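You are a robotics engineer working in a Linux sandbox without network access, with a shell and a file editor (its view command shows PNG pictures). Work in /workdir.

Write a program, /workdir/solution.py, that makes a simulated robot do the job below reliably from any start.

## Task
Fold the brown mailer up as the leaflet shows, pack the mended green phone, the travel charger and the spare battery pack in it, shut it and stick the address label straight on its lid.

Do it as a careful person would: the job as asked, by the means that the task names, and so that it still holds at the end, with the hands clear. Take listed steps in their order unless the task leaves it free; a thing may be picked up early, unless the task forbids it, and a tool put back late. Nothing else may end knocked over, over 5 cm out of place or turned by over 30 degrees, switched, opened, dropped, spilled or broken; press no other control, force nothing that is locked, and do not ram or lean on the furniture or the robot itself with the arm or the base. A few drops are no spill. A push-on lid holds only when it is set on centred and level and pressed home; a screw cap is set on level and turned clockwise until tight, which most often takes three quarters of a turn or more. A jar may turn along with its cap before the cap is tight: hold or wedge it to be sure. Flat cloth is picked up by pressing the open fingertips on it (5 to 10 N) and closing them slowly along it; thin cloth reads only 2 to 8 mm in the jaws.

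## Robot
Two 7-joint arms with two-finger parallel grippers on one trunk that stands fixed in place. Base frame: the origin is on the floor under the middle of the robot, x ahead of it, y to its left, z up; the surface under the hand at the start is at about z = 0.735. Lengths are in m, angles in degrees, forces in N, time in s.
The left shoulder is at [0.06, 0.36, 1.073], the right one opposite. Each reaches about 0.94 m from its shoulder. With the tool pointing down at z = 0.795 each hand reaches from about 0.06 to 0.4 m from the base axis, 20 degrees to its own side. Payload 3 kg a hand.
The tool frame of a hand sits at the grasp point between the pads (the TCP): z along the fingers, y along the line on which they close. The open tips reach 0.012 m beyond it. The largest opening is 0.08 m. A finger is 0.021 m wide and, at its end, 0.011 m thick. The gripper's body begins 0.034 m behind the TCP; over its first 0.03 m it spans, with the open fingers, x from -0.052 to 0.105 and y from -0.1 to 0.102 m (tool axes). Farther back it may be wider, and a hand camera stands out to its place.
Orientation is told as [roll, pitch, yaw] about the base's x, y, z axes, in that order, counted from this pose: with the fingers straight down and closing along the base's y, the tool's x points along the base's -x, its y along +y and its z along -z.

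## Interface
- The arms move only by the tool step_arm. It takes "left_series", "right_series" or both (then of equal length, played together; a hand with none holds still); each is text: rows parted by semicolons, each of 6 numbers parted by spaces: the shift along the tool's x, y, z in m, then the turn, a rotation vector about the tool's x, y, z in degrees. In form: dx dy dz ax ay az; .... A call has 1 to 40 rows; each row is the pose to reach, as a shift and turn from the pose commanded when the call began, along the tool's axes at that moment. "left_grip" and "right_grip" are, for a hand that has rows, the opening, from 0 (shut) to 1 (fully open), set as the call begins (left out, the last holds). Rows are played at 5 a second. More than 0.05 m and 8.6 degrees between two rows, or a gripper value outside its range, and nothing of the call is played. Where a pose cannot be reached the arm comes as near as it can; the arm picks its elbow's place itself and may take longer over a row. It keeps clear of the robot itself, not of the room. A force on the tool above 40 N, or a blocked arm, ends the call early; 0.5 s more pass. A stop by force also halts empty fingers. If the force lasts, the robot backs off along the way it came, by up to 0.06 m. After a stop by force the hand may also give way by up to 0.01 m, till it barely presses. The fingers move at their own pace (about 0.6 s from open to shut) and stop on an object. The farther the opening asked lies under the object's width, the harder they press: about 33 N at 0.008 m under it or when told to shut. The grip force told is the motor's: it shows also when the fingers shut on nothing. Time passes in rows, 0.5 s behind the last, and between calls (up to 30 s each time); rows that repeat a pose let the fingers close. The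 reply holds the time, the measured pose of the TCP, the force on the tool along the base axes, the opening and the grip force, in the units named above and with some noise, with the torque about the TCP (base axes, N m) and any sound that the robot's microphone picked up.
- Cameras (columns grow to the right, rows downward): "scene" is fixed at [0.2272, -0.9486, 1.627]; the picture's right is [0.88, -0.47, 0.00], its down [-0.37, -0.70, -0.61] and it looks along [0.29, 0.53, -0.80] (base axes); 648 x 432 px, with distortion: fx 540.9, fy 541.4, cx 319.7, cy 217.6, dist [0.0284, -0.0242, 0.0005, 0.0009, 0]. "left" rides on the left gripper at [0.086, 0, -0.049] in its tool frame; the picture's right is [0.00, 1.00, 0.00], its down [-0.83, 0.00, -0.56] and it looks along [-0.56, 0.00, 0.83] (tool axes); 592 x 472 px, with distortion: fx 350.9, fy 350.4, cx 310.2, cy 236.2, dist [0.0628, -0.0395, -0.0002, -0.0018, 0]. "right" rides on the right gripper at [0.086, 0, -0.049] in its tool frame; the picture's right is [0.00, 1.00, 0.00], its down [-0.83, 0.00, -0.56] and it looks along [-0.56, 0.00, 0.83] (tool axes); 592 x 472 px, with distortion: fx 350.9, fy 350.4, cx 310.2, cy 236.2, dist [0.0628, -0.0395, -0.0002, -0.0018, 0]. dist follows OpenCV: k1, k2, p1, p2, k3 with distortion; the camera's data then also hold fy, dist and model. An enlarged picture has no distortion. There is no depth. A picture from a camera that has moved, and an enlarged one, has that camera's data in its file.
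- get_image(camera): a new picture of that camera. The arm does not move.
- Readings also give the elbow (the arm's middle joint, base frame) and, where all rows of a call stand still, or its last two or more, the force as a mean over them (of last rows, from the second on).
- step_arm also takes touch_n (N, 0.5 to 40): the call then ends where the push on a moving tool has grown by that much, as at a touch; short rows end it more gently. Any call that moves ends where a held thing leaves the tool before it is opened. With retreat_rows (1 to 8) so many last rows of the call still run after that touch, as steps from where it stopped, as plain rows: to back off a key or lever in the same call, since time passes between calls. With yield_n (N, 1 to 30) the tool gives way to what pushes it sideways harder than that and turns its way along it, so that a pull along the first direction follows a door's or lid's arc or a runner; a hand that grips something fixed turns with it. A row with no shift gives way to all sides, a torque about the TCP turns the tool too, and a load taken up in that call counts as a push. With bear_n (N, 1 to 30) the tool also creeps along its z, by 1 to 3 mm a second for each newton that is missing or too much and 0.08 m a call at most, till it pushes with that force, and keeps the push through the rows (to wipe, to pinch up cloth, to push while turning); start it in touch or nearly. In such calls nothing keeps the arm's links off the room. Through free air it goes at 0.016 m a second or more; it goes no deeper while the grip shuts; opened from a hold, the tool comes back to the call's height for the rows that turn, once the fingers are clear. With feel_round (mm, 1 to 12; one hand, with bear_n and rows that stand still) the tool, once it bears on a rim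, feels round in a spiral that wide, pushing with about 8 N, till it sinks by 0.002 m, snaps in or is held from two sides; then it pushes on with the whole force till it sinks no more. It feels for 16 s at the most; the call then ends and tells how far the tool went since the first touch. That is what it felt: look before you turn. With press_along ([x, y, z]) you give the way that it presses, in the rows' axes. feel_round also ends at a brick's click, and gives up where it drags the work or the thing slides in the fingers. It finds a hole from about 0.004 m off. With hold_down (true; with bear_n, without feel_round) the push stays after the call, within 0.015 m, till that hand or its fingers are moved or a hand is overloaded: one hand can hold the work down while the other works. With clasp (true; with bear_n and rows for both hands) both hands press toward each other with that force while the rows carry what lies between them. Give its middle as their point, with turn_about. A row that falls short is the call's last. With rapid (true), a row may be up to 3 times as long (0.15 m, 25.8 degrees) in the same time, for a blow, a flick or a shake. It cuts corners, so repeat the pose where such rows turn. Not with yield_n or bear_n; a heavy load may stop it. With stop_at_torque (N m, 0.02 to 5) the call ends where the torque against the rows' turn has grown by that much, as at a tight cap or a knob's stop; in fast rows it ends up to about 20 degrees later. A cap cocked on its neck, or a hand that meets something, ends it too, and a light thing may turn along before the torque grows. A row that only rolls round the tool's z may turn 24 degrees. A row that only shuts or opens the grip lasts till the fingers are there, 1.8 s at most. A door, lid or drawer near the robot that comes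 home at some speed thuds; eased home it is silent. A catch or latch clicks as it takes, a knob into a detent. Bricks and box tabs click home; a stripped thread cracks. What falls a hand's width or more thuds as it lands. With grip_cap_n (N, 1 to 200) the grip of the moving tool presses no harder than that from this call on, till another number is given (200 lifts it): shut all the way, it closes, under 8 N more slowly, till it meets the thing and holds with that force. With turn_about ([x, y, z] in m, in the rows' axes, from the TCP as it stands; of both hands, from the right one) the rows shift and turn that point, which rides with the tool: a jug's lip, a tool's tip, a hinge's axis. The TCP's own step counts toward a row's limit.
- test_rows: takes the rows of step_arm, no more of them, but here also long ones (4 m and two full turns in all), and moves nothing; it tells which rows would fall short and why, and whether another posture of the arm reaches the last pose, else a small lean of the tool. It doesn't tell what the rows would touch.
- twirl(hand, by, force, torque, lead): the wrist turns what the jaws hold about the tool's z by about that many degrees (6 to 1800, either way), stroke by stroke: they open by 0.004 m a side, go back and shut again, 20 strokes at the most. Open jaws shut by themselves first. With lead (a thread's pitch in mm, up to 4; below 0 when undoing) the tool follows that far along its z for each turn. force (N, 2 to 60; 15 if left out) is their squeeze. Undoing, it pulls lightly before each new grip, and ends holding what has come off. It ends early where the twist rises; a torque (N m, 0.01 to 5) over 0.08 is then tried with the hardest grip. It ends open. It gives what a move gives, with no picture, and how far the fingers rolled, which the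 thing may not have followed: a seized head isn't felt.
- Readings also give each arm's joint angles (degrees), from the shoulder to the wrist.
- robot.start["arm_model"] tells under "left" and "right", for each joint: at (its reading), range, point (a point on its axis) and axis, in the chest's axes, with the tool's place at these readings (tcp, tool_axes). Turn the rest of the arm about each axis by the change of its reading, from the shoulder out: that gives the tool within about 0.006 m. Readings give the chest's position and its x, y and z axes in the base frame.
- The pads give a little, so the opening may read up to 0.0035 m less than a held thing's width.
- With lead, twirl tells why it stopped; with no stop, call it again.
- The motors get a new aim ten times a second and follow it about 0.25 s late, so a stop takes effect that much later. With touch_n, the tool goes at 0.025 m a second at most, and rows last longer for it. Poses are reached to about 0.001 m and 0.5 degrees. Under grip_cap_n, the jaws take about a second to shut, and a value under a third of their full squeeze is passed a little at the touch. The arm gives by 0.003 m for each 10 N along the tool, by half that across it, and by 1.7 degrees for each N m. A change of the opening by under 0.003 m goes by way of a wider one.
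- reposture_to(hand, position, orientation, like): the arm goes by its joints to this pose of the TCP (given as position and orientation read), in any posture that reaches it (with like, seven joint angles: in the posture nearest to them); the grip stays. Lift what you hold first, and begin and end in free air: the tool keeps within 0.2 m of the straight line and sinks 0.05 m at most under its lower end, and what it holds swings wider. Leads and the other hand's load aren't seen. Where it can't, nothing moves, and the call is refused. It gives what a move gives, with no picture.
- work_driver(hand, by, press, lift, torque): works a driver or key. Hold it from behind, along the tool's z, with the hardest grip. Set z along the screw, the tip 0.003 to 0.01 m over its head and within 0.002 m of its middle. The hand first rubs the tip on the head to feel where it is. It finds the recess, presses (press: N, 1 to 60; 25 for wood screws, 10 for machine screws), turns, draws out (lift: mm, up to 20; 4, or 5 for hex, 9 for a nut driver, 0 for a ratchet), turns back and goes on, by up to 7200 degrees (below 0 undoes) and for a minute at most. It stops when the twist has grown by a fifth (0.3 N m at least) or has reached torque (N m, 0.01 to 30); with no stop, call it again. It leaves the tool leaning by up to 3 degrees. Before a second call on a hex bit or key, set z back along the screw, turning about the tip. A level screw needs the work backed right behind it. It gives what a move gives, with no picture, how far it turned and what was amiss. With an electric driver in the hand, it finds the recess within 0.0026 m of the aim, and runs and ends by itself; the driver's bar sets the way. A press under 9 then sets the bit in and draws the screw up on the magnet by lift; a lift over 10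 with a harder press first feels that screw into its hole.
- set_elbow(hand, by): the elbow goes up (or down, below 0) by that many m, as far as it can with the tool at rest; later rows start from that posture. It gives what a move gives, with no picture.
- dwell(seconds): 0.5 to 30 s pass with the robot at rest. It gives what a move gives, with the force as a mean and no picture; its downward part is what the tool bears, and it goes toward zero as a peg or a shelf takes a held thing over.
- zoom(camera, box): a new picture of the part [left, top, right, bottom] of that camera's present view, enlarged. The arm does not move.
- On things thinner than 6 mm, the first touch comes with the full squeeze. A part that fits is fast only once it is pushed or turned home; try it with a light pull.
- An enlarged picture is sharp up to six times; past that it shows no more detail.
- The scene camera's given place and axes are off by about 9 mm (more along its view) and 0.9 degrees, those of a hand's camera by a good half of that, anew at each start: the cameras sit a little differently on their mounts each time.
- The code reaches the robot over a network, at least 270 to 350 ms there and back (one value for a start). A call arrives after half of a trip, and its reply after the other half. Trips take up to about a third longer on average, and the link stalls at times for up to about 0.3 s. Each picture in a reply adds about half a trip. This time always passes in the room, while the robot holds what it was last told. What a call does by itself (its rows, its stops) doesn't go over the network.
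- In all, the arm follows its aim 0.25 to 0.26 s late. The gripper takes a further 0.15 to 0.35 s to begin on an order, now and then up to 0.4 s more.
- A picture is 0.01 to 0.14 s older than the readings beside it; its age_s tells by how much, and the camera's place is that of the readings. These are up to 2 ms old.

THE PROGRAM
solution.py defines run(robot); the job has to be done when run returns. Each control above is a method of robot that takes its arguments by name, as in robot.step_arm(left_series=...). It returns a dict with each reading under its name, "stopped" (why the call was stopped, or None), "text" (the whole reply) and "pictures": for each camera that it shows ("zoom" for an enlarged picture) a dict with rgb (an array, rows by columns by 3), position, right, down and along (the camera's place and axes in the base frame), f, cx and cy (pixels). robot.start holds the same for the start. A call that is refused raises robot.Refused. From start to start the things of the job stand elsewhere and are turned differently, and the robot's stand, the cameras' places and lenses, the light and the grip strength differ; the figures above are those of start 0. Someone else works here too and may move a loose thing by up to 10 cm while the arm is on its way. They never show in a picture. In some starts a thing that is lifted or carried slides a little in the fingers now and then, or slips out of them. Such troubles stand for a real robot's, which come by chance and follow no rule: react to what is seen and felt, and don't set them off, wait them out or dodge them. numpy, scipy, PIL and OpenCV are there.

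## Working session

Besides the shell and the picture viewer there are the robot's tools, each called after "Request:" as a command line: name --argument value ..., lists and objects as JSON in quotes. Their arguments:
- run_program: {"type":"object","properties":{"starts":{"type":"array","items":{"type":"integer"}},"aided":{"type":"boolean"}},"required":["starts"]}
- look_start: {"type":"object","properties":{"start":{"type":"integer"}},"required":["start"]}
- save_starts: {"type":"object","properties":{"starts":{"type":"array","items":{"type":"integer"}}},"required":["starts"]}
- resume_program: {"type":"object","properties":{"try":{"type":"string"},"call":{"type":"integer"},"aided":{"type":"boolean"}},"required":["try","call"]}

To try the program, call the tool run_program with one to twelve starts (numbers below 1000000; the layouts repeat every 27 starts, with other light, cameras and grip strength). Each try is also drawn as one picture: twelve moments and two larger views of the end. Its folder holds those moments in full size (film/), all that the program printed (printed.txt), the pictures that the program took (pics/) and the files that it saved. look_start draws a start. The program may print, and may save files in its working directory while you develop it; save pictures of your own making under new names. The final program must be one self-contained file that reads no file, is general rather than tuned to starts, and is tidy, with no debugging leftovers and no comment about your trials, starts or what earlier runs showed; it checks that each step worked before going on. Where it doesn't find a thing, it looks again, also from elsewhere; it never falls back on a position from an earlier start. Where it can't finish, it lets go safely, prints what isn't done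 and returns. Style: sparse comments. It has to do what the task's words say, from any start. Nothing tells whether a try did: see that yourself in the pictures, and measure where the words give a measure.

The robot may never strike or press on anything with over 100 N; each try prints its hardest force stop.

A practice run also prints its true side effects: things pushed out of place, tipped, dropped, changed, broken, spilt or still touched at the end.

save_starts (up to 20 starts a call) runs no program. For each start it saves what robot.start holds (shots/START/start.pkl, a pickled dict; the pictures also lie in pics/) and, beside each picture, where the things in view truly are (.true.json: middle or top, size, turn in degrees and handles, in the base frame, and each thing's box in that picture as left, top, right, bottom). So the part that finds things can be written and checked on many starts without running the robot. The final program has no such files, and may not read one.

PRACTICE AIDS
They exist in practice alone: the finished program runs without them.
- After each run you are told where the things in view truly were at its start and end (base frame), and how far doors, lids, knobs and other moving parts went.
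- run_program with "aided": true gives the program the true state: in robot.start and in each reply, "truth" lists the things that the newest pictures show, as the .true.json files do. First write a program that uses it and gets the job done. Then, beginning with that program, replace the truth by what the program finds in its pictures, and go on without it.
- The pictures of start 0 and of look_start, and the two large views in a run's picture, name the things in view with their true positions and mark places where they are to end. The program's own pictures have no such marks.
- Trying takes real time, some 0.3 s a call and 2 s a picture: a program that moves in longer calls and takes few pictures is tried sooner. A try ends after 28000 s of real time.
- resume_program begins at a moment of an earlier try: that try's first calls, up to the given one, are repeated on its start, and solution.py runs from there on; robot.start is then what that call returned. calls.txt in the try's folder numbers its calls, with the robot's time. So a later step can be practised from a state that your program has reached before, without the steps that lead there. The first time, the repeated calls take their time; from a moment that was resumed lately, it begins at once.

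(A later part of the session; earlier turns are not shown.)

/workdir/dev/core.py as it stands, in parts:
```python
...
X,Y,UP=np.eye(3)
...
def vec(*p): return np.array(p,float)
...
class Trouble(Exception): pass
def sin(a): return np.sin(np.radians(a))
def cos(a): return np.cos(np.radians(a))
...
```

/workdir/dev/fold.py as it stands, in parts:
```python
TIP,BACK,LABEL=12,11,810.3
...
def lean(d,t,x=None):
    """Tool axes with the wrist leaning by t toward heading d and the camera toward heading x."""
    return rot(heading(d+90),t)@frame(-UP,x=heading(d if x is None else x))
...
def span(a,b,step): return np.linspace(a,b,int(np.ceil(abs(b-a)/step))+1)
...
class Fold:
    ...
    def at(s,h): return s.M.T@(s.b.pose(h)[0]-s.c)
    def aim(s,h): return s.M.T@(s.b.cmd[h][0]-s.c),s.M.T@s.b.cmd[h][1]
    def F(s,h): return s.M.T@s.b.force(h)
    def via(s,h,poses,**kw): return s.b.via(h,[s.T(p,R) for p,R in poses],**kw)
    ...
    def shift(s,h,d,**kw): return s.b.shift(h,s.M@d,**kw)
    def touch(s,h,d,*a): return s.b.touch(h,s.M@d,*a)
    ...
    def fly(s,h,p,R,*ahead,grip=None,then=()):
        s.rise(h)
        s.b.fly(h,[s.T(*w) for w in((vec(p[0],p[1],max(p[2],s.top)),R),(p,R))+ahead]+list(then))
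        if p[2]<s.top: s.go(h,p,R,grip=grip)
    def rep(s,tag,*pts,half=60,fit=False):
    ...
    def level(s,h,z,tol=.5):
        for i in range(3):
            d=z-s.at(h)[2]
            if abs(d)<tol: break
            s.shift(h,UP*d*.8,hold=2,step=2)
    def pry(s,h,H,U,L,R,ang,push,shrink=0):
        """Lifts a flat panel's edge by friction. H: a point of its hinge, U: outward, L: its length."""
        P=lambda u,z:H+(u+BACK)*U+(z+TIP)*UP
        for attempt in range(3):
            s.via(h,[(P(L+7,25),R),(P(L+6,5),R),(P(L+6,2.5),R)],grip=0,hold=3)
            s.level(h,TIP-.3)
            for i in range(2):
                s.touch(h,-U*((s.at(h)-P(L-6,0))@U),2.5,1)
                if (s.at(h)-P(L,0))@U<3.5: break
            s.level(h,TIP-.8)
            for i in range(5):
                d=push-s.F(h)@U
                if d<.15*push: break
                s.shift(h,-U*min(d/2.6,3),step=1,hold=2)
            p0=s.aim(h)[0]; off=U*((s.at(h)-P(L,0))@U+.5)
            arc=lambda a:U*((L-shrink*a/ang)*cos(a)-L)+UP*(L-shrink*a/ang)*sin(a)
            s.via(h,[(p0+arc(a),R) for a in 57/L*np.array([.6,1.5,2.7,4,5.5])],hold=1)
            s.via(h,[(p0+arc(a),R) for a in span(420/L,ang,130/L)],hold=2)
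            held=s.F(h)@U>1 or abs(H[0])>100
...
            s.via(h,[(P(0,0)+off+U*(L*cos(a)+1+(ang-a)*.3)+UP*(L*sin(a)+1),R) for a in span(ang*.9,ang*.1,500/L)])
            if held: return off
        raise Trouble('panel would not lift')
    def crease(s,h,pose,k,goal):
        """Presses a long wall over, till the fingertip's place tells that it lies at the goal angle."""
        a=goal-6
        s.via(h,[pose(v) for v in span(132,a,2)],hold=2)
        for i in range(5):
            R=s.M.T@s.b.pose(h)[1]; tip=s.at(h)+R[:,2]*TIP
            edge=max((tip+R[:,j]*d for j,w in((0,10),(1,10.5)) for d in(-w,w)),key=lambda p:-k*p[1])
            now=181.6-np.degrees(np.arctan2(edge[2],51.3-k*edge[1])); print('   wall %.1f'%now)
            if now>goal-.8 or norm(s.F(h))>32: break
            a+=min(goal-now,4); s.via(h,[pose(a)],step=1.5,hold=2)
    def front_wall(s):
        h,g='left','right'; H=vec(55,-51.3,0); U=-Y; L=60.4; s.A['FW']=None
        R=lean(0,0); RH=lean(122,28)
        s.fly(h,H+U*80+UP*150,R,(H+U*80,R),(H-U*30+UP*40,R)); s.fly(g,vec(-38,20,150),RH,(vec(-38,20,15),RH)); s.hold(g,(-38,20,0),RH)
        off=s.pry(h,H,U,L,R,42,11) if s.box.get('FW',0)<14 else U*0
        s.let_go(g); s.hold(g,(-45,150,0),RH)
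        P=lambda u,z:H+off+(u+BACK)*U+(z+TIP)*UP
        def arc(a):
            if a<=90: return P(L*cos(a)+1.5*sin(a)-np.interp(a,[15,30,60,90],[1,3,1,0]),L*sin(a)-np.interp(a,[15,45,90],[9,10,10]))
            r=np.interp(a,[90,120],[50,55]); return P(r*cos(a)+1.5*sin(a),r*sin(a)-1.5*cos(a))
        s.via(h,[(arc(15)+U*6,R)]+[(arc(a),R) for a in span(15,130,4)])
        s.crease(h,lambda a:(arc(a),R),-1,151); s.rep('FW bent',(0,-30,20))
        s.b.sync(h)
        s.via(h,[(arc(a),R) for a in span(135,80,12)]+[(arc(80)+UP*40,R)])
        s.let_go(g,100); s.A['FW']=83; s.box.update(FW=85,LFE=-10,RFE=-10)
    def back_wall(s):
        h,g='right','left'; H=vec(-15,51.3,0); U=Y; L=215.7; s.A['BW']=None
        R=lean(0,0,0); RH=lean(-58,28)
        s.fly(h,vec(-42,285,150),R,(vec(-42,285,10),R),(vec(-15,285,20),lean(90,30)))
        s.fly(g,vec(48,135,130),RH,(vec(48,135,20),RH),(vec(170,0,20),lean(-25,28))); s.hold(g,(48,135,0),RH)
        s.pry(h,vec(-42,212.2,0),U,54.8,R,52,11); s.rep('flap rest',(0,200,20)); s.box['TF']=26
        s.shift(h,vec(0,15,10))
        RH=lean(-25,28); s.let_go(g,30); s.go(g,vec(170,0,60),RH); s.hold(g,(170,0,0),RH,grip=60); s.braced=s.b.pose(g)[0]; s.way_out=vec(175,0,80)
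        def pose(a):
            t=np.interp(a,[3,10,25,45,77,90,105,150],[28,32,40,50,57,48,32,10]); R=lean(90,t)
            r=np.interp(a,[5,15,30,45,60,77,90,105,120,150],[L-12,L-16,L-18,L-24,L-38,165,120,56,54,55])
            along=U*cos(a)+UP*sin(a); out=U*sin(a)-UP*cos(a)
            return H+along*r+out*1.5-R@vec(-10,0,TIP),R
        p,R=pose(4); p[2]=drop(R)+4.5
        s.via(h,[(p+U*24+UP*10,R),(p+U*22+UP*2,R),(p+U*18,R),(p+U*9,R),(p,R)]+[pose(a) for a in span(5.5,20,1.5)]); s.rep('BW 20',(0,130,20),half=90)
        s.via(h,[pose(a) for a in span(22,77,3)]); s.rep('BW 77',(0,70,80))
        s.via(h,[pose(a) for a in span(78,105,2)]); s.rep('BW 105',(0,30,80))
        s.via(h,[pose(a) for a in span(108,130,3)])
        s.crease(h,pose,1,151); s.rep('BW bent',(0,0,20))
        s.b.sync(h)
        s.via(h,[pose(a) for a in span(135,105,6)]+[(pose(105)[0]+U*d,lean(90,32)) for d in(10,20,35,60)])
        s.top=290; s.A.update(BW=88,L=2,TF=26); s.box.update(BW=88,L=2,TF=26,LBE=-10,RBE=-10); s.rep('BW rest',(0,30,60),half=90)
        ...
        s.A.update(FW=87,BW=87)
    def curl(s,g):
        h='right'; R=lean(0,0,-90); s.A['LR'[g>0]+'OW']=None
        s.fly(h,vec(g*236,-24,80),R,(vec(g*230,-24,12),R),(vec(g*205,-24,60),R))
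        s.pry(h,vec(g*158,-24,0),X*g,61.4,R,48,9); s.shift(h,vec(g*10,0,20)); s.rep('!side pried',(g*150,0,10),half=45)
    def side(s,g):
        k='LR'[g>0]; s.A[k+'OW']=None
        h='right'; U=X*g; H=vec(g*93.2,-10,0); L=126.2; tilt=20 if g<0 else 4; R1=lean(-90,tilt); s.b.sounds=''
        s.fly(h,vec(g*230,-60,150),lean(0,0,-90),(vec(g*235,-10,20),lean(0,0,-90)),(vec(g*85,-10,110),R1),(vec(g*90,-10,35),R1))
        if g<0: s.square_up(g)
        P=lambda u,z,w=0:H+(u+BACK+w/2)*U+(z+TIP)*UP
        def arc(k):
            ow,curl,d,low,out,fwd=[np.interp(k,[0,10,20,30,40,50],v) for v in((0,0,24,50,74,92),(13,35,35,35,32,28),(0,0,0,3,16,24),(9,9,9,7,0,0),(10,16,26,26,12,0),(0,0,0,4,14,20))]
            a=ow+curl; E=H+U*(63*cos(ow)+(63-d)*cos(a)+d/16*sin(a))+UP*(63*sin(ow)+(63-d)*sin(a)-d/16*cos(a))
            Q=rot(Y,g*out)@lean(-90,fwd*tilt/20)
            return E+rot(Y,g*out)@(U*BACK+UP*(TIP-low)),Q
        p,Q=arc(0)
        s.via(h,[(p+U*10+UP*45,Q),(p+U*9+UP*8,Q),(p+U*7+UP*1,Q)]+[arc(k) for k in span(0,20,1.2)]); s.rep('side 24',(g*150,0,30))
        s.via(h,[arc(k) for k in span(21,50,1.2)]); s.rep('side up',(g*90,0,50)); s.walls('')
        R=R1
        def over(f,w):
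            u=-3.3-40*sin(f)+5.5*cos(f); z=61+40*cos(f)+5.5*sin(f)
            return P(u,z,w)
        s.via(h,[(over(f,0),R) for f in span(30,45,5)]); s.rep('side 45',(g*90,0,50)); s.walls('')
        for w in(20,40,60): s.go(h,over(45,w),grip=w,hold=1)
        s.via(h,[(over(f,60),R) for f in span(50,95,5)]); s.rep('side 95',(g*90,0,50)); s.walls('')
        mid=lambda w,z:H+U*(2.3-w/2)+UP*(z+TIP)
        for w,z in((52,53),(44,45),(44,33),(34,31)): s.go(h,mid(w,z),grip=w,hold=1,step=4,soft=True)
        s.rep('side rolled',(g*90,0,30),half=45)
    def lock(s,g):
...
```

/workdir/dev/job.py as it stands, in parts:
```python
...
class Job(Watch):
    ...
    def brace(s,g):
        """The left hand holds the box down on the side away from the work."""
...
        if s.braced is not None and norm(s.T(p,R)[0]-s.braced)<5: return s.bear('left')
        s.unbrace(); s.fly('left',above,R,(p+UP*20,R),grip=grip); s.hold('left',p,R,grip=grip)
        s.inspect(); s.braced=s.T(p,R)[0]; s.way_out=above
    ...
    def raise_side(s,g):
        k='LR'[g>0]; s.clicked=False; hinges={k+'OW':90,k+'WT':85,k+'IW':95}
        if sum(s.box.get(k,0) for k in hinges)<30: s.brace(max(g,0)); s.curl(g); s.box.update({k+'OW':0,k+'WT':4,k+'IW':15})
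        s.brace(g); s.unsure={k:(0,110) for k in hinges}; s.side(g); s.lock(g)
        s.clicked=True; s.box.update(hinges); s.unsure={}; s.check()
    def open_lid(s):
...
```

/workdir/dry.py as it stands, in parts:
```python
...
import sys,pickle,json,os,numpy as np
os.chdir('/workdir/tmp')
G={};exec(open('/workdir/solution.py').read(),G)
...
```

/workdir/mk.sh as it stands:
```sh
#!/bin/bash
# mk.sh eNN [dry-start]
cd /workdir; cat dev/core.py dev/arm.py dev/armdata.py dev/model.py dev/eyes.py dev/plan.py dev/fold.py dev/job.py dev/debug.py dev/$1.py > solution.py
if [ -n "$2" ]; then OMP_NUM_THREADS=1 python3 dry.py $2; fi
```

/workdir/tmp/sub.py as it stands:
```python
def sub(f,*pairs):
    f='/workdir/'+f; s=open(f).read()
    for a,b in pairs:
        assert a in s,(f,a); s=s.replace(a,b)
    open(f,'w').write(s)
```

```bash
cd /workdir; cat > tmp/ed4.py <<'E'
import sys; sys.path.insert(0,'/workdir/tmp')
from sub import sub
src=open('dev/fold.py').read()
a=src.index('    def pry('); b=src.index('    def crease')
src=src[:a]+'''    def pry(s,h,H,U,L,R,ang,pushes):
        """Lifts a flat panel's edge by friction. H: a point of its hinge, U: outward, L: its length."""
        P=lambda u,z:H+(u+BACK)*U+(z+TIP)*UP
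        for attempt in range(3):
            s.via(h,[(P(L+7,25),R),(P(L+6,5),R),(P(L+6,2.5),R)],grip=0,hold=3)
            s.level(h,TIP-.3)
            for i in range(2):
                s.touch(h,-U*((s.at(h)-P(L-6,0))@U),2.5,1)
                if (s.at(h)-P(L,0))@U<3.5: break
            if s.at(h)[2]>TIP-.3: s.shift(h,U*2.5,hold=1); s.level(h,TIP-.8)
            for push in pushes:
                for i in range(5):
                    d=push-s.F(h)@U
                    if d<.15*push: break
                    s.shift(h,-U*min(d/2.6,3),step=1,hold=2)
                if push<pushes[-1]: s.shift(h,UP*3.5,step=.7,hold=2)
            p0=s.aim(h)[0]; off=U*((s.at(h)-P(L,0))@U+.5); arc=lambda a:p0+L*(U*(cos(a)-1)+UP*sin(a))
            s.via(h,[(arc(a),R) for a in 57/L*np.array([.6,1.5,2.7,4,5.5])],hold=1)
            s.via(h,[(arc(a),R) for a in span(420/L,ang,130/L)],hold=2)
            held=s.F(h)@U>1
            s.rep('!'*int(abs(H[0])>100)+'pried %s'%held,H+U*L*.4+UP*20)
            s.via(h,[(P(0,0)+off+U*(L*cos(a)+1+(ang-a)*.3)+UP*(L*sin(a)+1),R) for a in span(ang*.9,ang*.1,500/L)])
            if held or len(pushes)>1: return off
        raise Trouble('panel would not lift')
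'''+src[b:]
open('dev/fold.py','w').write(src)
sub('dev/fold.py',("L,R,42,11)","L,R,42,[11])"),("54.8,R,52,11)","54.8,R,52,[11])"),("61.4,R,48,9)","61.4,R,46,[4.5,8])"),
("""        s.fly(h,vec(g*230,-60,150),lean(0,0,-90),(vec(g*235,-10,20),lean(0,0,-90)),(vec(g*85,-10,110),R1),(vec(g*90,-10,35),R1))
""",""),
("""    def curl(s,g):
        h='right'; R=lean(0,0,-90); s.A['LR'[g>0]+'OW']=None
        s.fly(h,vec(g*236,-24,80),R,(vec(g*230,-24,12),R),(vec(g*205,-24,60),R))
        s.pry(h,vec(g*158,-24,0),X*g,61.4,R,46,[4.5,8]); s.shift(h,vec(g*10,0,20)); s.rep('!side pried',(g*150,0,10),half=45)
    def side(s,g):
        k='LR'[g>0]; s.A[k+'OW']=None
        h='right'; U=X*g; H=vec(g*93.2,-10,0); L=126.2; tilt=20 if g<0 else 4; R1=lean(-90,tilt); s.b.sounds=''
""","""    def side(s,g,flat):
        k='LR'[g>0]; s.A[k+'OW']=None
        h='right'; U=X*g; H=vec(g*93.2,-10,0); L=126.2; tilt=20 if g<0 else 4; R=lean(0,0,-90); R1=lean(-90,tilt); s.b.sounds=''
        s.fly(h,vec(g*245,-24,140),R,(vec(g*230,-24,12),R),(vec(g*85,-10,110),R1),(vec(g*90,-10,35),R1))
        if flat: s.pry(h,vec(g*158,-24,0),U,61.4,R,46,[4.5,8]); s.shift(h,vec(g*10,0,20)); s.rep('!side pried',(g*150,0,10),half=45)
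"""))
sub('dev/job.py',
("""        p,R,grip,above={-1:(vec(168,0,0),lean(0,30,180),60,vec(168,0,120)),0:(vec(65,-4,0),lean(-55,12,-90),0,vec(75,-32,140)),1:(vec(-91,-41,63),lean(198,34,198),0,vec(-120,-50,130))}[g]
""","""        p,R,grip,above=(vec(168,0,0),lean(0,30,180),60,vec(168,0,120)) if g<0 else(vec(-91,-41,63),lean(198,34,198),0,vec(-120,-50,130))
"""),
("""        if sum(s.box.get(k,0) for k in hinges)<30: s.brace(max(g,0)); s.curl(g); s.box.update({k+'OW':0,k+'WT':4,k+'IW':15})
        s.brace(g); s.unsure={k:(0,110) for k in hinges}; s.side(g); s.lock(g)
""","""        s.brace(g); s.unsure={k:(0,110) for k in hinges}; s.side(g,sum(s.box.get(k,0) for k in hinges)<30); s.lock(g)
"""))
E
python3 tmp/ed4.py; ./mk.sh e26; (K=3 OMP_NUM_THREADS=1 python3 dry.py 0 > tmp/d0.txt 2>&1 &  K=3 OMP_NUM_THREADS=1 python3 dry.py 10 > tmp/d10.txt 2>&1; wait); cut -c1-350 tmp/d0.txt tmp/d10.txt
```

```text
171    detour [102.4  41.6  20.   54.6  61.4  56.2  66.8  90.3 122.3 160.2 201.1 240. ]
176    detour [115.3  81.3  49.3  21.7   1.8 -10.1 -13.8  -9.4   2.9  22.4  48.2  79.4]
186    detour [ 79.6  32.1  -1.8 -20.  -36.1 -41.9 -35.5 -27.3  -2.4  35.7  80.5 115.2]
250    detour [115.2  86.6  50.8  18.9  -2.2  -9.5 -16.3 -12.3   0.7  13.9  40.6  79.5]
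!! step 5 call 274 ['right'] ik 0 gap 22 [-44  39  39 127  57   2 -93] 26 17
333    detour [ 79.6  51.4  32.5  22.3  19.9  24.1  33.6  48.2  68.3  95.1 129.9 165.3]
!! step 8 call 334 ['right'] ik 69 gap 388 [ -30  -14   31  132 -162  -31   74]
383    detour [100.1  72.1  46.5  18.5  -3.5 -15.5 -12.1   2.2  14.1  32.8  59.7  90.3]
399    detour [77.  70.7 60.4 56.8 54.8 37.6 23.7 17.6 19.9 30.5 40.4 44.8]
417    detour [ 67.2  42.7  11.7 -17.3 -28.5 -24.5 -13.5   4.3  28.5  59.   94.9 135.3]
439    detour [240.  196.5 150.7 103.2  59.1  21.1  -8.4 -27.7 -35.8 -32.7 -19.1   3.7]
467    detour [133.4  99.9  65.1  33.4   9.1  -3.7  -1.8  16.8  52.6 104.4 169.3 240. ]
0 dry gap 22 472 calls 1187 s cpu 92 pushes 4 ('p', 598, -850) ('c', 518, -750) ('b', 498, -930) room {(1, 'r', 'feed'): 7, (2, 'r', 'feed'): 9, (3, 'r', 'feed'): 6, (11, 'l', 'feed'): 7}
92    detour [262.4 211.5 159.1 103.5  56.3  19.7  -4.3 -13.7  -7.   14.8  31.9  64.5]
120    detour [ 90.8  53.3  13.1 -11.6 -19.1  -9.6  15.2  53.5 102.8 160.  213.4 262.4]
133    detour [240.  222.2 194.  159.3 120.2  80.1  43.7  16.5  13.9  20.8  34.4  64.5]
166    detour [102.4  12.3 -26.9  -6.4 -49.2 -71.1 -63.8 -31.6  22.6  91.4 166.5 231.2]
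241    detour [115.3  82.9  40.9   5.7 -16.7 -25.1 -32.2 -26.4 -13.8   3.6  35.5  79.4]
!! step 5 call 265 ['right'] ik 0 gap 22 [-65  42  49 145  12  -9 -60] 26 17
!! step 5 call 271 ['right'] ik 0 gap 20 [-40  27  25 151   7 -12 -37] 21 32
273    detour [ 97.6  80.7  58.4  35.9  19.6   8.7   5.1  10.8  26.3  51.   81.7 115.3]
!! step 8 call 326 ['right'] ik 20 gap 331 [-107   22  132  152  128  -31 -207]
386    detour [77.  70.7 60.3 56.8 54.8 37.6 23.7 17.7 19.9 30.5 40.4 44.8]
404    detour [ 67.2  42.8  11.7 -17.3 -28.4 -24.4 -13.4   4.3  28.6  59.   95.  135.3]
426    detour [240.  185.3 129.3  77.4  32.8  -2.3 -26.6 -39.5 -41.4 -33.5 -17.7   3.7]
454    detour [133.4 100.5  65.9  33.9   9.   -4.6  -3.3  15.   50.8 102.9 168.5 240. ]
10 dry gap 20 459 calls 1154 s cpu 91 pushes 4 ('p', 486, -800) ('b', 366, -760) ('c', 606, -760) room {(1, 'r', 'feed'): 6, (2, 'l', 'feed'): -3, (12, 'r', 'leaf'): 14}
```

Request:
run_program --starts '[0,1,2,3,5,6,7,9,10,13,16,18]' --aided true

```text
start 0: the program ran to its end; ended at 1564 s after 723 calls; force stops 4, the hardest at 44 N; side effects: none; picture: runs/093_start0/film.png
truly, at the start (base frame, m): brown mailer middle [0.656, -0.478, 0.739], turned 29.0 degrees; mended green phone middle [0.542, -0.722, 0.743], turned -79.0 degrees; brown mailer inside top [0.654, -0.475, 0.74], turned 29.0 degrees; travel charger middle [0.598, -0.63, 0.75], turned -175.0 degrees; spare battery pack middle [0.654, -0.727, 0.743], turned 80.0 degrees; address label middle [0.533, -0.034, 0.81], turned -89.0 degrees; label feeder middle [0.576, -0.034, 0.772], turned -89.0 degrees; coin motor middle [0.167, -0.73, 0.745], turned -180.0 degrees; earpiece middle [0.167, -0.79, 0.745], turned -180.0 degrees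; front camera middle [0.117, -0.79, 0.745], turned -180.0 degrees; charging board middle [0.117, -0.73, 0.745], turned -180.0 degrees; thumb nut middle [0.49, 0.105, 0.744], turned 90.0 degrees; main board middle [0.107, -0.668, 0.745], turned 180.0 degrees; thumb nut middle [0.565, 0.105, 0.744], turned 90.0 degrees; orange battery middle [0.092, -0.875, 0.746], turned -180.0 degrees; brown mailer tuck flap middle [0.539, -0.27, 0.739], turned to 0.0 degrees (shut 90.0, open 0.0)
truly, at the end (base frame, m): brown mailer middle [0.515, -0.349, 0.738], turned -102.0 degrees; mended green phone middle [0.51, -0.342, 0.769], turned -17.0 degrees; brown mailer inside top [0.519, -0.35, 0.74], turned -102.0 degrees; travel charger middle [0.501, -0.316, 0.75], turned 79.0 degrees; spare battery pack middle [0.499, -0.371, 0.748], turned 79.0 degrees; address label middle [0.533, -0.034, 0.81], turned -89.0 degrees; brown mailer tuck flap middle [0.571, -0.361, 0.925], turned to 19.7 degrees (shut 90.0, open 0.0); brown mailer lid middle [0.57, -0.361, 0.849], turned to -8.6 degrees (shut 90.0, open 0.0); brown mailer right lid wing middle [0.532, -0.435, 0.852], turned to 95.8 degrees (shut 90.0, open 0.0); brown mailer left lid wing middle [0.566, -0.276, 0.852], turned to 89.5 degrees (shut 90.0, open 0.0); brown mailer right wall top middle [0.496, -0.438, 0.799], turned to 91.8 degrees (shut 90.0, open 0.0); brown mailer left wall top middle [0.534, -0.261, 0.799], turned to 91.8 degrees (shut 90.0, open 0.0); brown mailer front wall middle [0.461, -0.338, 0.769], turned to 84.2 degrees (shut 90.0, open 0.0); brown mailer back wall middle [0.565, -0.36, 0.769], turned to 91.2 degrees (shut 90.0, open 0.0); brown mailer right inner wall middle [0.497, -0.434, 0.77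], turned to 87.5 degrees (shut 90.0, open 0.0); brown mailer right front ear middle [0.465, -0.431, 0.77], turned to 89.4 degrees (shut 90.0, open 0.0)
truly, parts that move: brown mailer tuck flap turns from 90 (shut) to 0 (open) degrees: 0 at the start, -0.1 to 55.9 on the way, 19.7 at the end; brown mailer left lid wing turns from 90 (shut) to 0 (open) degrees: 0 at the start, 0 to 164.1 on the way, 89.5 at the end; brown mailer left back ear turns from 90 (shut) to 0 (open) degrees: 0 at the start, -34.3 to 152.4 on the way, 89.5 at the end; brown mailer back wall turns from 90 (shut) to 0 (open) degrees: 0 at the start, -0.2 to 150.7 on the way, 91.2 at the end; brown mailer lid turns from 90 (shut) to 0 (open) degrees: 0 at the start, -73.6 to 12.5 on the way, -8.6 at the end; brown mailer left outer wall turns from 90 (shut) to 0 (open) degrees: 0 at the start, -0.3 to 90.5 on the way, 89.5 at the end; brown mailer left wall top turns from 90 (shut) to 0 (open) degrees: 0 at the start, -0.4 to 94.2 on the way, 91.8 at the end; brown mailer left inner wall turns from 90 (shut) to 0 (open) degrees: 0 at the start, -0.4 to 111.6 on the way, 87.5 at the end

start 1: the program ran to its end; ended at 1673 s after 756 calls; force stops 1, the hardest at 47 N; side effects: none; picture: runs/093_start1/film.png
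truly, at the start (base frame, m): brown mailer middle [0.5, -0.385, 0.738], turned 130.0 degrees; mended green phone middle [0.437, -0.705, 0.743], turned 26.0 degrees; brown mailer inside top [0.497, -0.387, 0.74], turned 130.0 degrees; travel charger middle [0.576, -0.642, 0.745], turned -149.0 degrees; spare battery pack middle [0.824, -0.61, 0.743], turned 66.0 degrees; address label middle [0.523, 0.015, 0.81], turned -90.0 degrees; label feeder middle [0.566, 0.015, 0.772], turned -90.0 degrees; brown mailer right front ear middle [0.488, -0.247, 0.738], turned to -0.0 degrees (shut 90.0, open 0.0); brown mailer lid middle [0.376, -0.49, 0.738], turned to -0.0 degrees (shut 90.0, open 0.0); brown mailer right inner wall middle [0.376, -0.239, 0.738], turned to -0.0 degrees (shut 90.0, open 0.0); brown mailer back wall middle [0.437, -0.438, 0.738], turned to -0.0 degrees (shut 90.0, open 0.0); brown mailer right lid wing middle [0.308, -0.411, 0.738], turned to -0.0 degrees (shut 90.0, open 0.0); brown mailer right wall top middle [0.397, -0.264, 0.738], turned to -0.0 degrees (shut 90.0, open 0.0); brown mailer right back ear middle [0.365, -0.351, 0.738], turned to 0.0 degrees (shut 90.0, open 0.0); brown mailer tuck flap middle [0.318, -0.54, 0.738], turned to -0.0 degrees (shut 90.0, open 0.0); brown mailer right outer wall middle [0.419, -0.29, 0.738], turned to -0.0 degrees (shut 90.0, open 0.0)
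truly, at the end (base frame, m): brown mailer middle [0.546, -0.339, 0.738], turned -82.0 degrees; mended green phone middle [0.533, -0.341, 0.769], turned -1.0 degrees; brown mailer inside top [0.549, -0.339, 0.74], turned -82.0 degrees; address label middle [0.523, 0.015, 0.81], turned -90.0 degrees; brown mailer lid middle [0.553, -0.338, 0.8], turned to 94.3 degrees (shut 90.0, open 0.0); brown mailer right wall top middle [0.557, -0.429, 0.799], turned to 90.7 degrees (shut 90.0, open 0.0); brown mailer left wall top middle [0.534, -0.25, 0.8], turned to 90.2 degrees (shut 90.0, open 0.0); brown mailer tuck flap middle [0.501, -0.345, 0.774], turned to 84.6 degrees (shut 90.0, open 0.0); brown mailer right lid wing middle [0.563, -0.418, 0.778], turned to 92.9 degrees (shut 90.0, open 0.0); brown mailer front wall middle [0.495, -0.346, 0.769], turned to 90.1 degrees (shut 90.0, open 0.0); brown mailer left lid wing middle [0.542, -0.262, 0.778], turned to 103.2 degrees (shut 90.0, open 0.0); brown mailer right inner wall middle [0.557, -0.425, 0.77], turned to 88.7 degrees (shut 90.0, open 0.0); brown mailer back wall middle [0.599, -0.332, 0.769], turned to 84.6 degrees (shut 90.0, open 0.0); brown mailer right outer wall middle [0.558, -0.432, 0.769], turned to 89.5 degrees (shut 90.0, open 0.0); brown mailer right front ear middle [0.529, -0.432, 0.768], turned to 89.4 degrees (shut 90.0, open 0.0); brown mailer right back ear middle [0.589, -0.424, 0.77], turned to 89.4 degrees (shut 90.0, open 0.0)
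truly, parts that move: brown mailer right front ear turns from 90 (shut) to 0 (open) degrees: -0 at the start, -28.9 to 169 on the way, 89.4 at the end; brown mailer lid turns from 90 (shut) to 0 (open) degrees: -0 at the start, -74 to 94.5 on the way, 94.3 at the end; brown mailer right inner wall turns from 90 (shut) to 0 (open) degrees: -0 at the start, -0.1 to 109.4 on the way, 88.7 at the end; brown mailer back wall turns from 90 (shut) to 0 (open) degrees: -0 at the start, -0.2 to 149.2 on the way, 84.6 at the end; brown mailer right lid wing turns from 90 (shut) to 0 (open) degrees: -0 at the start, -13.5 to 172 on the way, 92.9 at the end; brown mailer right wall top turns from 90 (shut) to 0 (open) degrees: -0 at the start, -1.2 to 94.8 on the way, 90.7 at the end; brown mailer right back ear turns from 90 (shut) to 0 (open) degrees: 0 at the start, -29.4 to 154.3 on the way, 89.4 at the end; brown mailer tuck flap turns from 90 (shut) to 0 (open) degrees: -0 at the start, -1 to 105.5 on the way, 84.6 at the end

start 2: the program ran to its end; ended at 1384 s after 614 calls; force stops 1, the hardest at 40 N; side effects: none; picture: runs/093_start2/film.png
truly, at the start (base frame, m): brown mailer middle [0.556, -0.543, 0.739], turned -31.0 degrees; mended green phone middle [0.422, -0.592, 0.747], turned -109.0 degrees; brown mailer inside top [0.558, -0.539, 0.74], turned -31.0 degrees; travel charger middle [0.43, -0.713, 0.745], turned 131.0 degrees; spare battery pack middle [0.787, -0.601, 0.746], turned -107.0 degrees; address label middle [0.523, 0.015, 0.81], turned -90.0 degrees; label feeder middle [0.566, 0.015, 0.772], turned -90.0 degrees; brown mailer left inner wall middle [0.392, -0.445, 0.739], turned to -0.0 degrees (shut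 90.0, open 0.0); brown mailer left wall top middle [0.42, -0.462, 0.739], turned to -0.0 degrees (shut 90.0, open 0.0); brown mailer left front ear middle [0.418, -0.554, 0.739], turned to 0.6 degrees (shut 90.0, open 0.0); brown mailer left outer wall middle [0.449, -0.479, 0.739], turned to -0.1 degrees (shut 90.0, open 0.0); thumb nut middle [0.515, 0.155, 0.744], turned 90.0 degrees; brown mailer left lid wing middle [0.55, -0.35, 0.739], turned to -0.0 degrees (shut 90.0, open 0.0); brown mailer left back ear middle [0.501, -0.416, 0.739], turned to -0.0 degrees (shut 90.0, open 0.0); brown mailer tuck flap middle [0.678, -0.337, 0.739], turned to -0.0 degrees (shut 90.0, open 0.0); pressure plate middle [0.655, 0.17, 0.749], turned -90.0 degrees
truly, at the end (base frame, m): brown mailer middle [0.589, -0.393, 0.738], turned -92.0 degrees; mended green phone middle [0.461, -0.773, 0.743], turned -100.0 degrees; brown mailer inside top [0.593, -0.393, 0.74], turned -92.0 degrees; spare battery pack middle [0.587, -0.805, 0.743], turned -107.0 degrees; address label middle [0.523, 0.015, 0.81], turned -90.0 degrees; brown mailer tuck flap middle [0.652, -0.395, 0.924], turned to 23.2 degrees (shut 90.0, open 0.0); brown mailer lid middle [0.653, -0.395, 0.849], turned to -1.1 degrees (shut 90.0, open 0.0); brown mailer left lid wing middle [0.657, -0.291, 0.849], turned to -0.3 degrees (shut 90.0, open 0.0); brown mailer right lid wing middle [0.651, -0.499, 0.849], turned to -1.8 degrees (shut 90.0, open 0.0); brown mailer left wall top middle [0.592, -0.303, 0.799], turned to 90.5 degrees (shut 90.0, open 0.0); brown mailer right wall top middle [0.586, -0.483, 0.799], turned to 91.1 degrees (shut 90.0, open 0.0); brown mailer front wall middle [0.535, -0.391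, 0.769], turned to 84.1 degrees (shut 90.0, open 0.0); brown mailer back wall middle [0.644, -0.395, 0.769], turned to 83.9 degrees (shut 90.0, open 0.0); brown mailer left inner wall middle [0.592, -0.307, 0.77], turned to 88.8 degrees (shut 90.0, open 0.0); brown mailer right inner wall middle [0.586, -0.48, 0.77], turned to 88.2 degrees (shut 90.0, open 0.0); brown mailer left front ear middle [0.56, -0.302, 0.77], turned to 89.4 degrees (shut 90.0, open 0.0)
truly, parts that move: brown mailer left inner wall turns from 90 (shut) to 0 (open) degrees: -0 at the start, -0.7 to 110.4 on the way, 88.8 at the end; brown mailer left wall top turns from 90 (shut) to 0 (open) degrees: -0 at the start, -0.4 to 91.7 on the way, 90.5 at the end; brown mailer left front ear turns from 90 (shut) to 0 (open) degrees: 0.6 at the start, -10.1 to 154 on the way, 89.4 at the end; brown mailer left outer wall turns from 90 (shut) to 0 (open) degrees: -0.1 at the start, -0.1 to 90.6 on the way, 89.5 at the end; brown mailer left lid wing turns from 90 (shut) to 0 (open) degrees: -0 at the start, -3.9 to 1.3 on the way, -0.3 at the end; brown mailer left back ear turns from 90 (shut) to 0 (open) degrees: -0 at the start, -36 to 152.1 on the way, 89.4 at the end; brown mailer tuck flap turns from 90 (shut) to 0 (open) degrees: -0 at the start, -0.1 to 52.9 on the way, 23.2 at the end; brown mailer back wall turns from 90 (shut) to 0 (open) degrees: -0.3 at the start, -0.3 to 150.9 on the way, 83.9 at the end

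start 3: the program ran to its end; ended at 640 s after 284 calls; force stops 1, the hardest at 43 N; side effects: none; picture: runs/093_start3/film.png
truly, at the start (base frame, m): brown mailer middle [0.608, -0.251, 0.738], turned 135.0 degrees; mended green phone middle [0.678, -0.736, 0.743], turned 92.0 degrees; brown mailer inside top [0.605, -0.254, 0.74], turned 135.0 degrees; travel charger middle [0.537, -0.718, 0.745], turned -96.0 degrees; spare battery pack middle [0.502, -0.609, 0.743], turned -108.0 degrees; address label middle [0.58, 0.013, 0.81], turned -89.0 degrees; label feeder middle [0.623, 0.014, 0.772], turned -89.0 degrees; brown mailer tuck flap middle [0.438, -0.419, 0.738], turned to -0.0 degrees (shut 90.0, open 0.0); brown mailer right front ear middle [0.586, -0.114, 0.738], turned to -0.0 degrees (shut 90.0, open 0.0); brown mailer lid middle [0.493, -0.365, 0.738], turned to -0.0 degrees (shut 90.0, open 0.0); brown mailer left lid wing middle [0.566, -0.439, 0.738], turned to 0.0 degrees (shut 90.0, open 0.0); pressure plate middle [0.705, 0.17, 0.749], turned -90.0 degrees; thumb nut middle [0.565, 0.155, 0.744], turned 90.0 degrees; brown mailer front wall middle [0.666, -0.193, 0.738], turned to 0.0 degrees (shut 90.0, open 0.0); brown mailer right outer wall middle [0.52, -0.163, 0.738], turned to -0.0 degrees (shut 90.0, open 0.0); brown mailer right lid wing middle [0.419, -0.291, 0.738], turned to 0.0 degrees (shut 90.0, open 0.0)
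truly, at the end (base frame, m): brown mailer middle [0.585, -0.204, 0.738], turned 167.0 degrees; brown mailer inside top [0.584, -0.208, 0.74], turned 167.0 degrees; travel charger middle [0.537, -0.718, 0.745], turned -96.0 degrees; address label middle [0.58, 0.013, 0.81], turned -89.0 degrees; brown mailer tuck flap middle [0.57, -0.265, 0.871], turned to 26.8 degrees (shut 90.0, open 0.0); brown mailer lid middle [0.563, -0.297, 0.804], turned to 90.1 degrees (shut 90.0, open 0.0); brown mailer right lid wing middle [0.461, -0.278, 0.805], turned to -14.4 degrees (shut 90.0, open 0.0); brown mailer left lid wing middle [0.662, -0.327, 0.806], turned to -17.6 degrees (shut 90.0, open 0.0); thumb nut middle [0.49, 0.225, 0.744], turned 90.0 degrees; thumb nut middle [0.49, 0.155, 0.744], turned 90.0 degrees; brown mailer back wall middle [0.566, -0.282, 0.747], turned to 16.5 degrees (shut 90.0, open 0.0); screen press base middle [0.527, 0.35, 0.774], turned -90.0 degrees; thumb nut middle [0.565, 0.225, 0.744], turned 90.0 degrees; brown mailer right back ear middle [0.457, -0.255, 0.747], turned to 1.1 degrees (shut 90.0, open 0.0); thumb nut middle [0.565, 0.155, 0.744], turned 90.0 degrees; brown mailer front wall middle [0.599, -0.144, 0.767], turned to 70.7 degrees (shut 90.0, open 0.0)
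truly, parts that move: brown mailer tuck flap turns from 90 (shut) to 0 (open) degrees: -0 at the start, -0 to 54.9 on the way, 26.8 at the end; brown mailer right front ear turns from 90 (shut) to 0 (open) degrees: -0 at the start, -28.1 to -0 on the way, -10.2 at the end; brown mailer lid turns from 90 (shut) to 0 (open) degrees: -0 at the start, -0 to 147.3 on the way, 90.1 at the end; brown mailer left lid wing turns from 90 (shut) to 0 (open) degrees: 0 at the start, -34.7 to 0.4 on the way, -17.6 at the end; brown mailer front wall turns from 90 (shut) to 0 (open) degrees: 0 at the start, -0.1 to 148.9 on the way, 70.7 at the end; brown mailer right outer wall turns from 90 (shut) to 0 (open) degrees: -0 at the start, -0.1 to 2.3 on the way, 0.2 at the end; brown mailer right lid wing turns from 90 (shut) to 0 (open) degrees: 0 at the start, -29.7 to 0.3 on the way, -14.4 at the end; brown mailer back wall turns from 90 (shut) to 0 (open) degrees: -0 at the start, -0.1 to 44.7 on the way, 16.5 at the end

start 5: the program ran to its end; ended at 1452 s after 659 calls; force stops 2, the hardest at 44 N; side effects: none; picture: runs/093_start5/film.png
truly, at the start (base frame, m): brown mailer middle [0.591, -0.381, 0.738], turned 88.0 degrees; mended green phone middle [0.423, -0.707, 0.743], turned -87.0 degrees; brown mailer inside top [0.587, -0.381, 0.74], turned 88.0 degrees; travel charger middle [0.546, -0.668, 0.745], turned -78.0 degrees; spare battery pack middle [0.637, -0.667, 0.743], turned -69.0 degrees; address label middle [0.462, -0.038, 0.81], turned -89.0 degrees; label feeder middle [0.505, -0.037, 0.772], turned -89.0 degrees; brown mailer left back ear middle [0.507, -0.491, 0.738], turned to 0.0 degrees (shut 90.0, open 0.0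); brown mailer left lid wing middle [0.426, -0.481, 0.738], turned to 0.0 degrees (shut 90.0, open 0.0); thumb nut middle [0.465, 0.105, 0.744], turned 90.0 degrees; brown mailer left outer wall middle [0.588, -0.505, 0.738], turned to -0.0 degrees (shut 90.0, open 0.0); brown mailer left wall top middle [0.587, -0.539, 0.738], turned to -0.0 degrees (shut 90.0, open 0.0); brown mailer left inner wall middle [0.586, -0.572, 0.738], turned to -0.0 degrees (shut 90.0, open 0.0); brown mailer back wall middle [0.509, -0.379, 0.738], turned to -0.0 degrees (shut 90.0, open 0.0); brown mailer lid middle [0.429, -0.377, 0.738], turned to -0.0 degrees (shut 90.0, open 0.0); thumb nut middle [0.39, 0.105, 0.744], turned 90.0 degrees
truly, at the end (base frame, m): brown mailer middle [0.564, -0.337, 0.738], turned -80.0 degrees; brown mailer inside top [0.568, -0.336, 0.74], turned -80.0 degrees; travel charger middle [0.71, -0.786, 0.745], turned -72.0 degrees; address label middle [0.462, -0.038, 0.81], turned -89.0 degrees; brown mailer lid middle [0.573, -0.335, 0.798], turned to 97.6 degrees (shut 90.0, open 0.0); brown mailer right wall top middle [0.579, -0.426, 0.8], turned to 88.6 degrees (shut 90.0, open 0.0); brown mailer left wall top middle [0.549, -0.248, 0.8], turned to 88.7 degrees (shut 90.0, open 0.0); brown mailer tuck flap middle [0.52, -0.344, 0.771], turned to 80.6 degrees (shut 90.0, open 0.0); brown mailer right lid wing middle [0.587, -0.414, 0.776], turned to 94.4 degrees (shut 90.0, open 0.0); brown mailer front wall middle [0.51, -0.346, 0.769], turned to 83.8 degrees (shut 90.0, open 0.0); brown mailer right inner wall middle [0.579, -0.422, 0.77], turned to 90.7 degrees (shut 90.0, open 0.0); brown mailer left lid wing middle [0.561, -0.259, 0.777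], turned to 103.2 degrees (shut 90.0, open 0.0); brown mailer right front ear middle [0.548, -0.431, 0.77], turned to 89.4 degrees (shut 90.0, open 0.0); brown mailer back wall middle [0.619, -0.328, 0.769], turned to 83.1 degrees (shut 90.0, open 0.0); brown mailer right outer wall middle [0.58, -0.429, 0.769], turned to 89.5 degrees (shut 90.0, open 0.0); brown mailer right back ear middle [0.611, -0.42, 0.77], turned to 89.4 degrees (shut 90.0, open 0.0)
truly, parts that move: brown mailer left back ear turns from 90 (shut) to 0 (open) degrees: 0 at the start, -30.1 to 148.2 on the way, 89.4 at the end; brown mailer left lid wing turns from 90 (shut) to 0 (open) degrees: 0 at the start, -0.1 to 172 on the way, 103.2 at the end; brown mailer left outer wall turns from 90 (shut) to 0 (open) degrees: -0 at the start, -0 to 90.8 on the way, 89.5 at the end; brown mailer left wall top turns from 90 (shut) to 0 (open) degrees: -0 at the start, -0.2 to 91.4 on the way, 88.7 at the end; brown mailer left inner wall turns from 90 (shut) to 0 (open) degrees: -0 at the start, -0.4 to 109.4 on the way, 90.7 at the end; brown mailer back wall turns from 90 (shut) to 0 (open) degrees: -0 at the start, -0.2 to 149.6 on the way, 83.1 at the end; brown mailer lid turns from 90 (shut) to 0 (open) degrees: -0 at the start, -73.8 to 99.7 on the way, 97.6 at the end; brown mailer tuck flap turns from 90 (shut) to 0 (open) degrees: -0 at the start, -0 to 110.6 on the way, 80.6 at the end

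start 6: the program ran to its end; ended at 1404 s after 634 calls; force stops 0; side effects: none; picture: runs/093_start6/film.png
truly, at the start (base frame, m): brown mailer middle [0.633, -0.465, 0.739], turned 160.0 degrees; mended green phone middle [0.483, -0.638, 0.747], turned -170.0 degrees; brown mailer inside top [0.631, -0.468, 0.741], turned 160.0 degrees; travel charger middle [0.7, -0.617, 0.751], turned 77.0 degrees; spare battery pack middle [0.836, -0.61, 0.743], turned -79.0 degrees; address label middle [0.619, 0.02, 0.81], turned -88.0 degrees; brown mailer right back ear middle [0.5, -0.502, 0.739], turned to -0.0 degrees (shut 90.0, open 0.0); brown mailer right lid wing middle [0.479, -0.582, 0.738], turned to 0.2 degrees (shut 90.0, open 0.0); brown mailer right inner wall middle [0.453, -0.4, 0.739], turned to -0.0 degrees (shut 90.0, open 0.0); brown mailer right wall top middle [0.484, -0.411, 0.739], turned to -0.0 degrees (shut 90.0, open 0.0); brown mailer right outer wall middle [0.516, -0.423, 0.739], turned to -0.2 degrees (shut 90.0, open 0.0); brown mailer lid middle [0.578, -0.617, 0.738], turned to -0.3 degrees (shut 90.0, open 0.0); brown mailer back wall middle [0.605, -0.542, 0.739], turned to -0.5 degrees (shut 90.0, open 0.0); label feeder middle [0.662, 0.021, 0.772], turned -88.0 degrees; brown mailer tuck flap middle [0.552, -0.69, 0.737], turned to 0.4 degrees (shut 90.0, open 0.0); brown mailer right front ear middle [0.554, -0.351, 0.74], turned to -0.0 degrees (shut 90.0, open 0.0)
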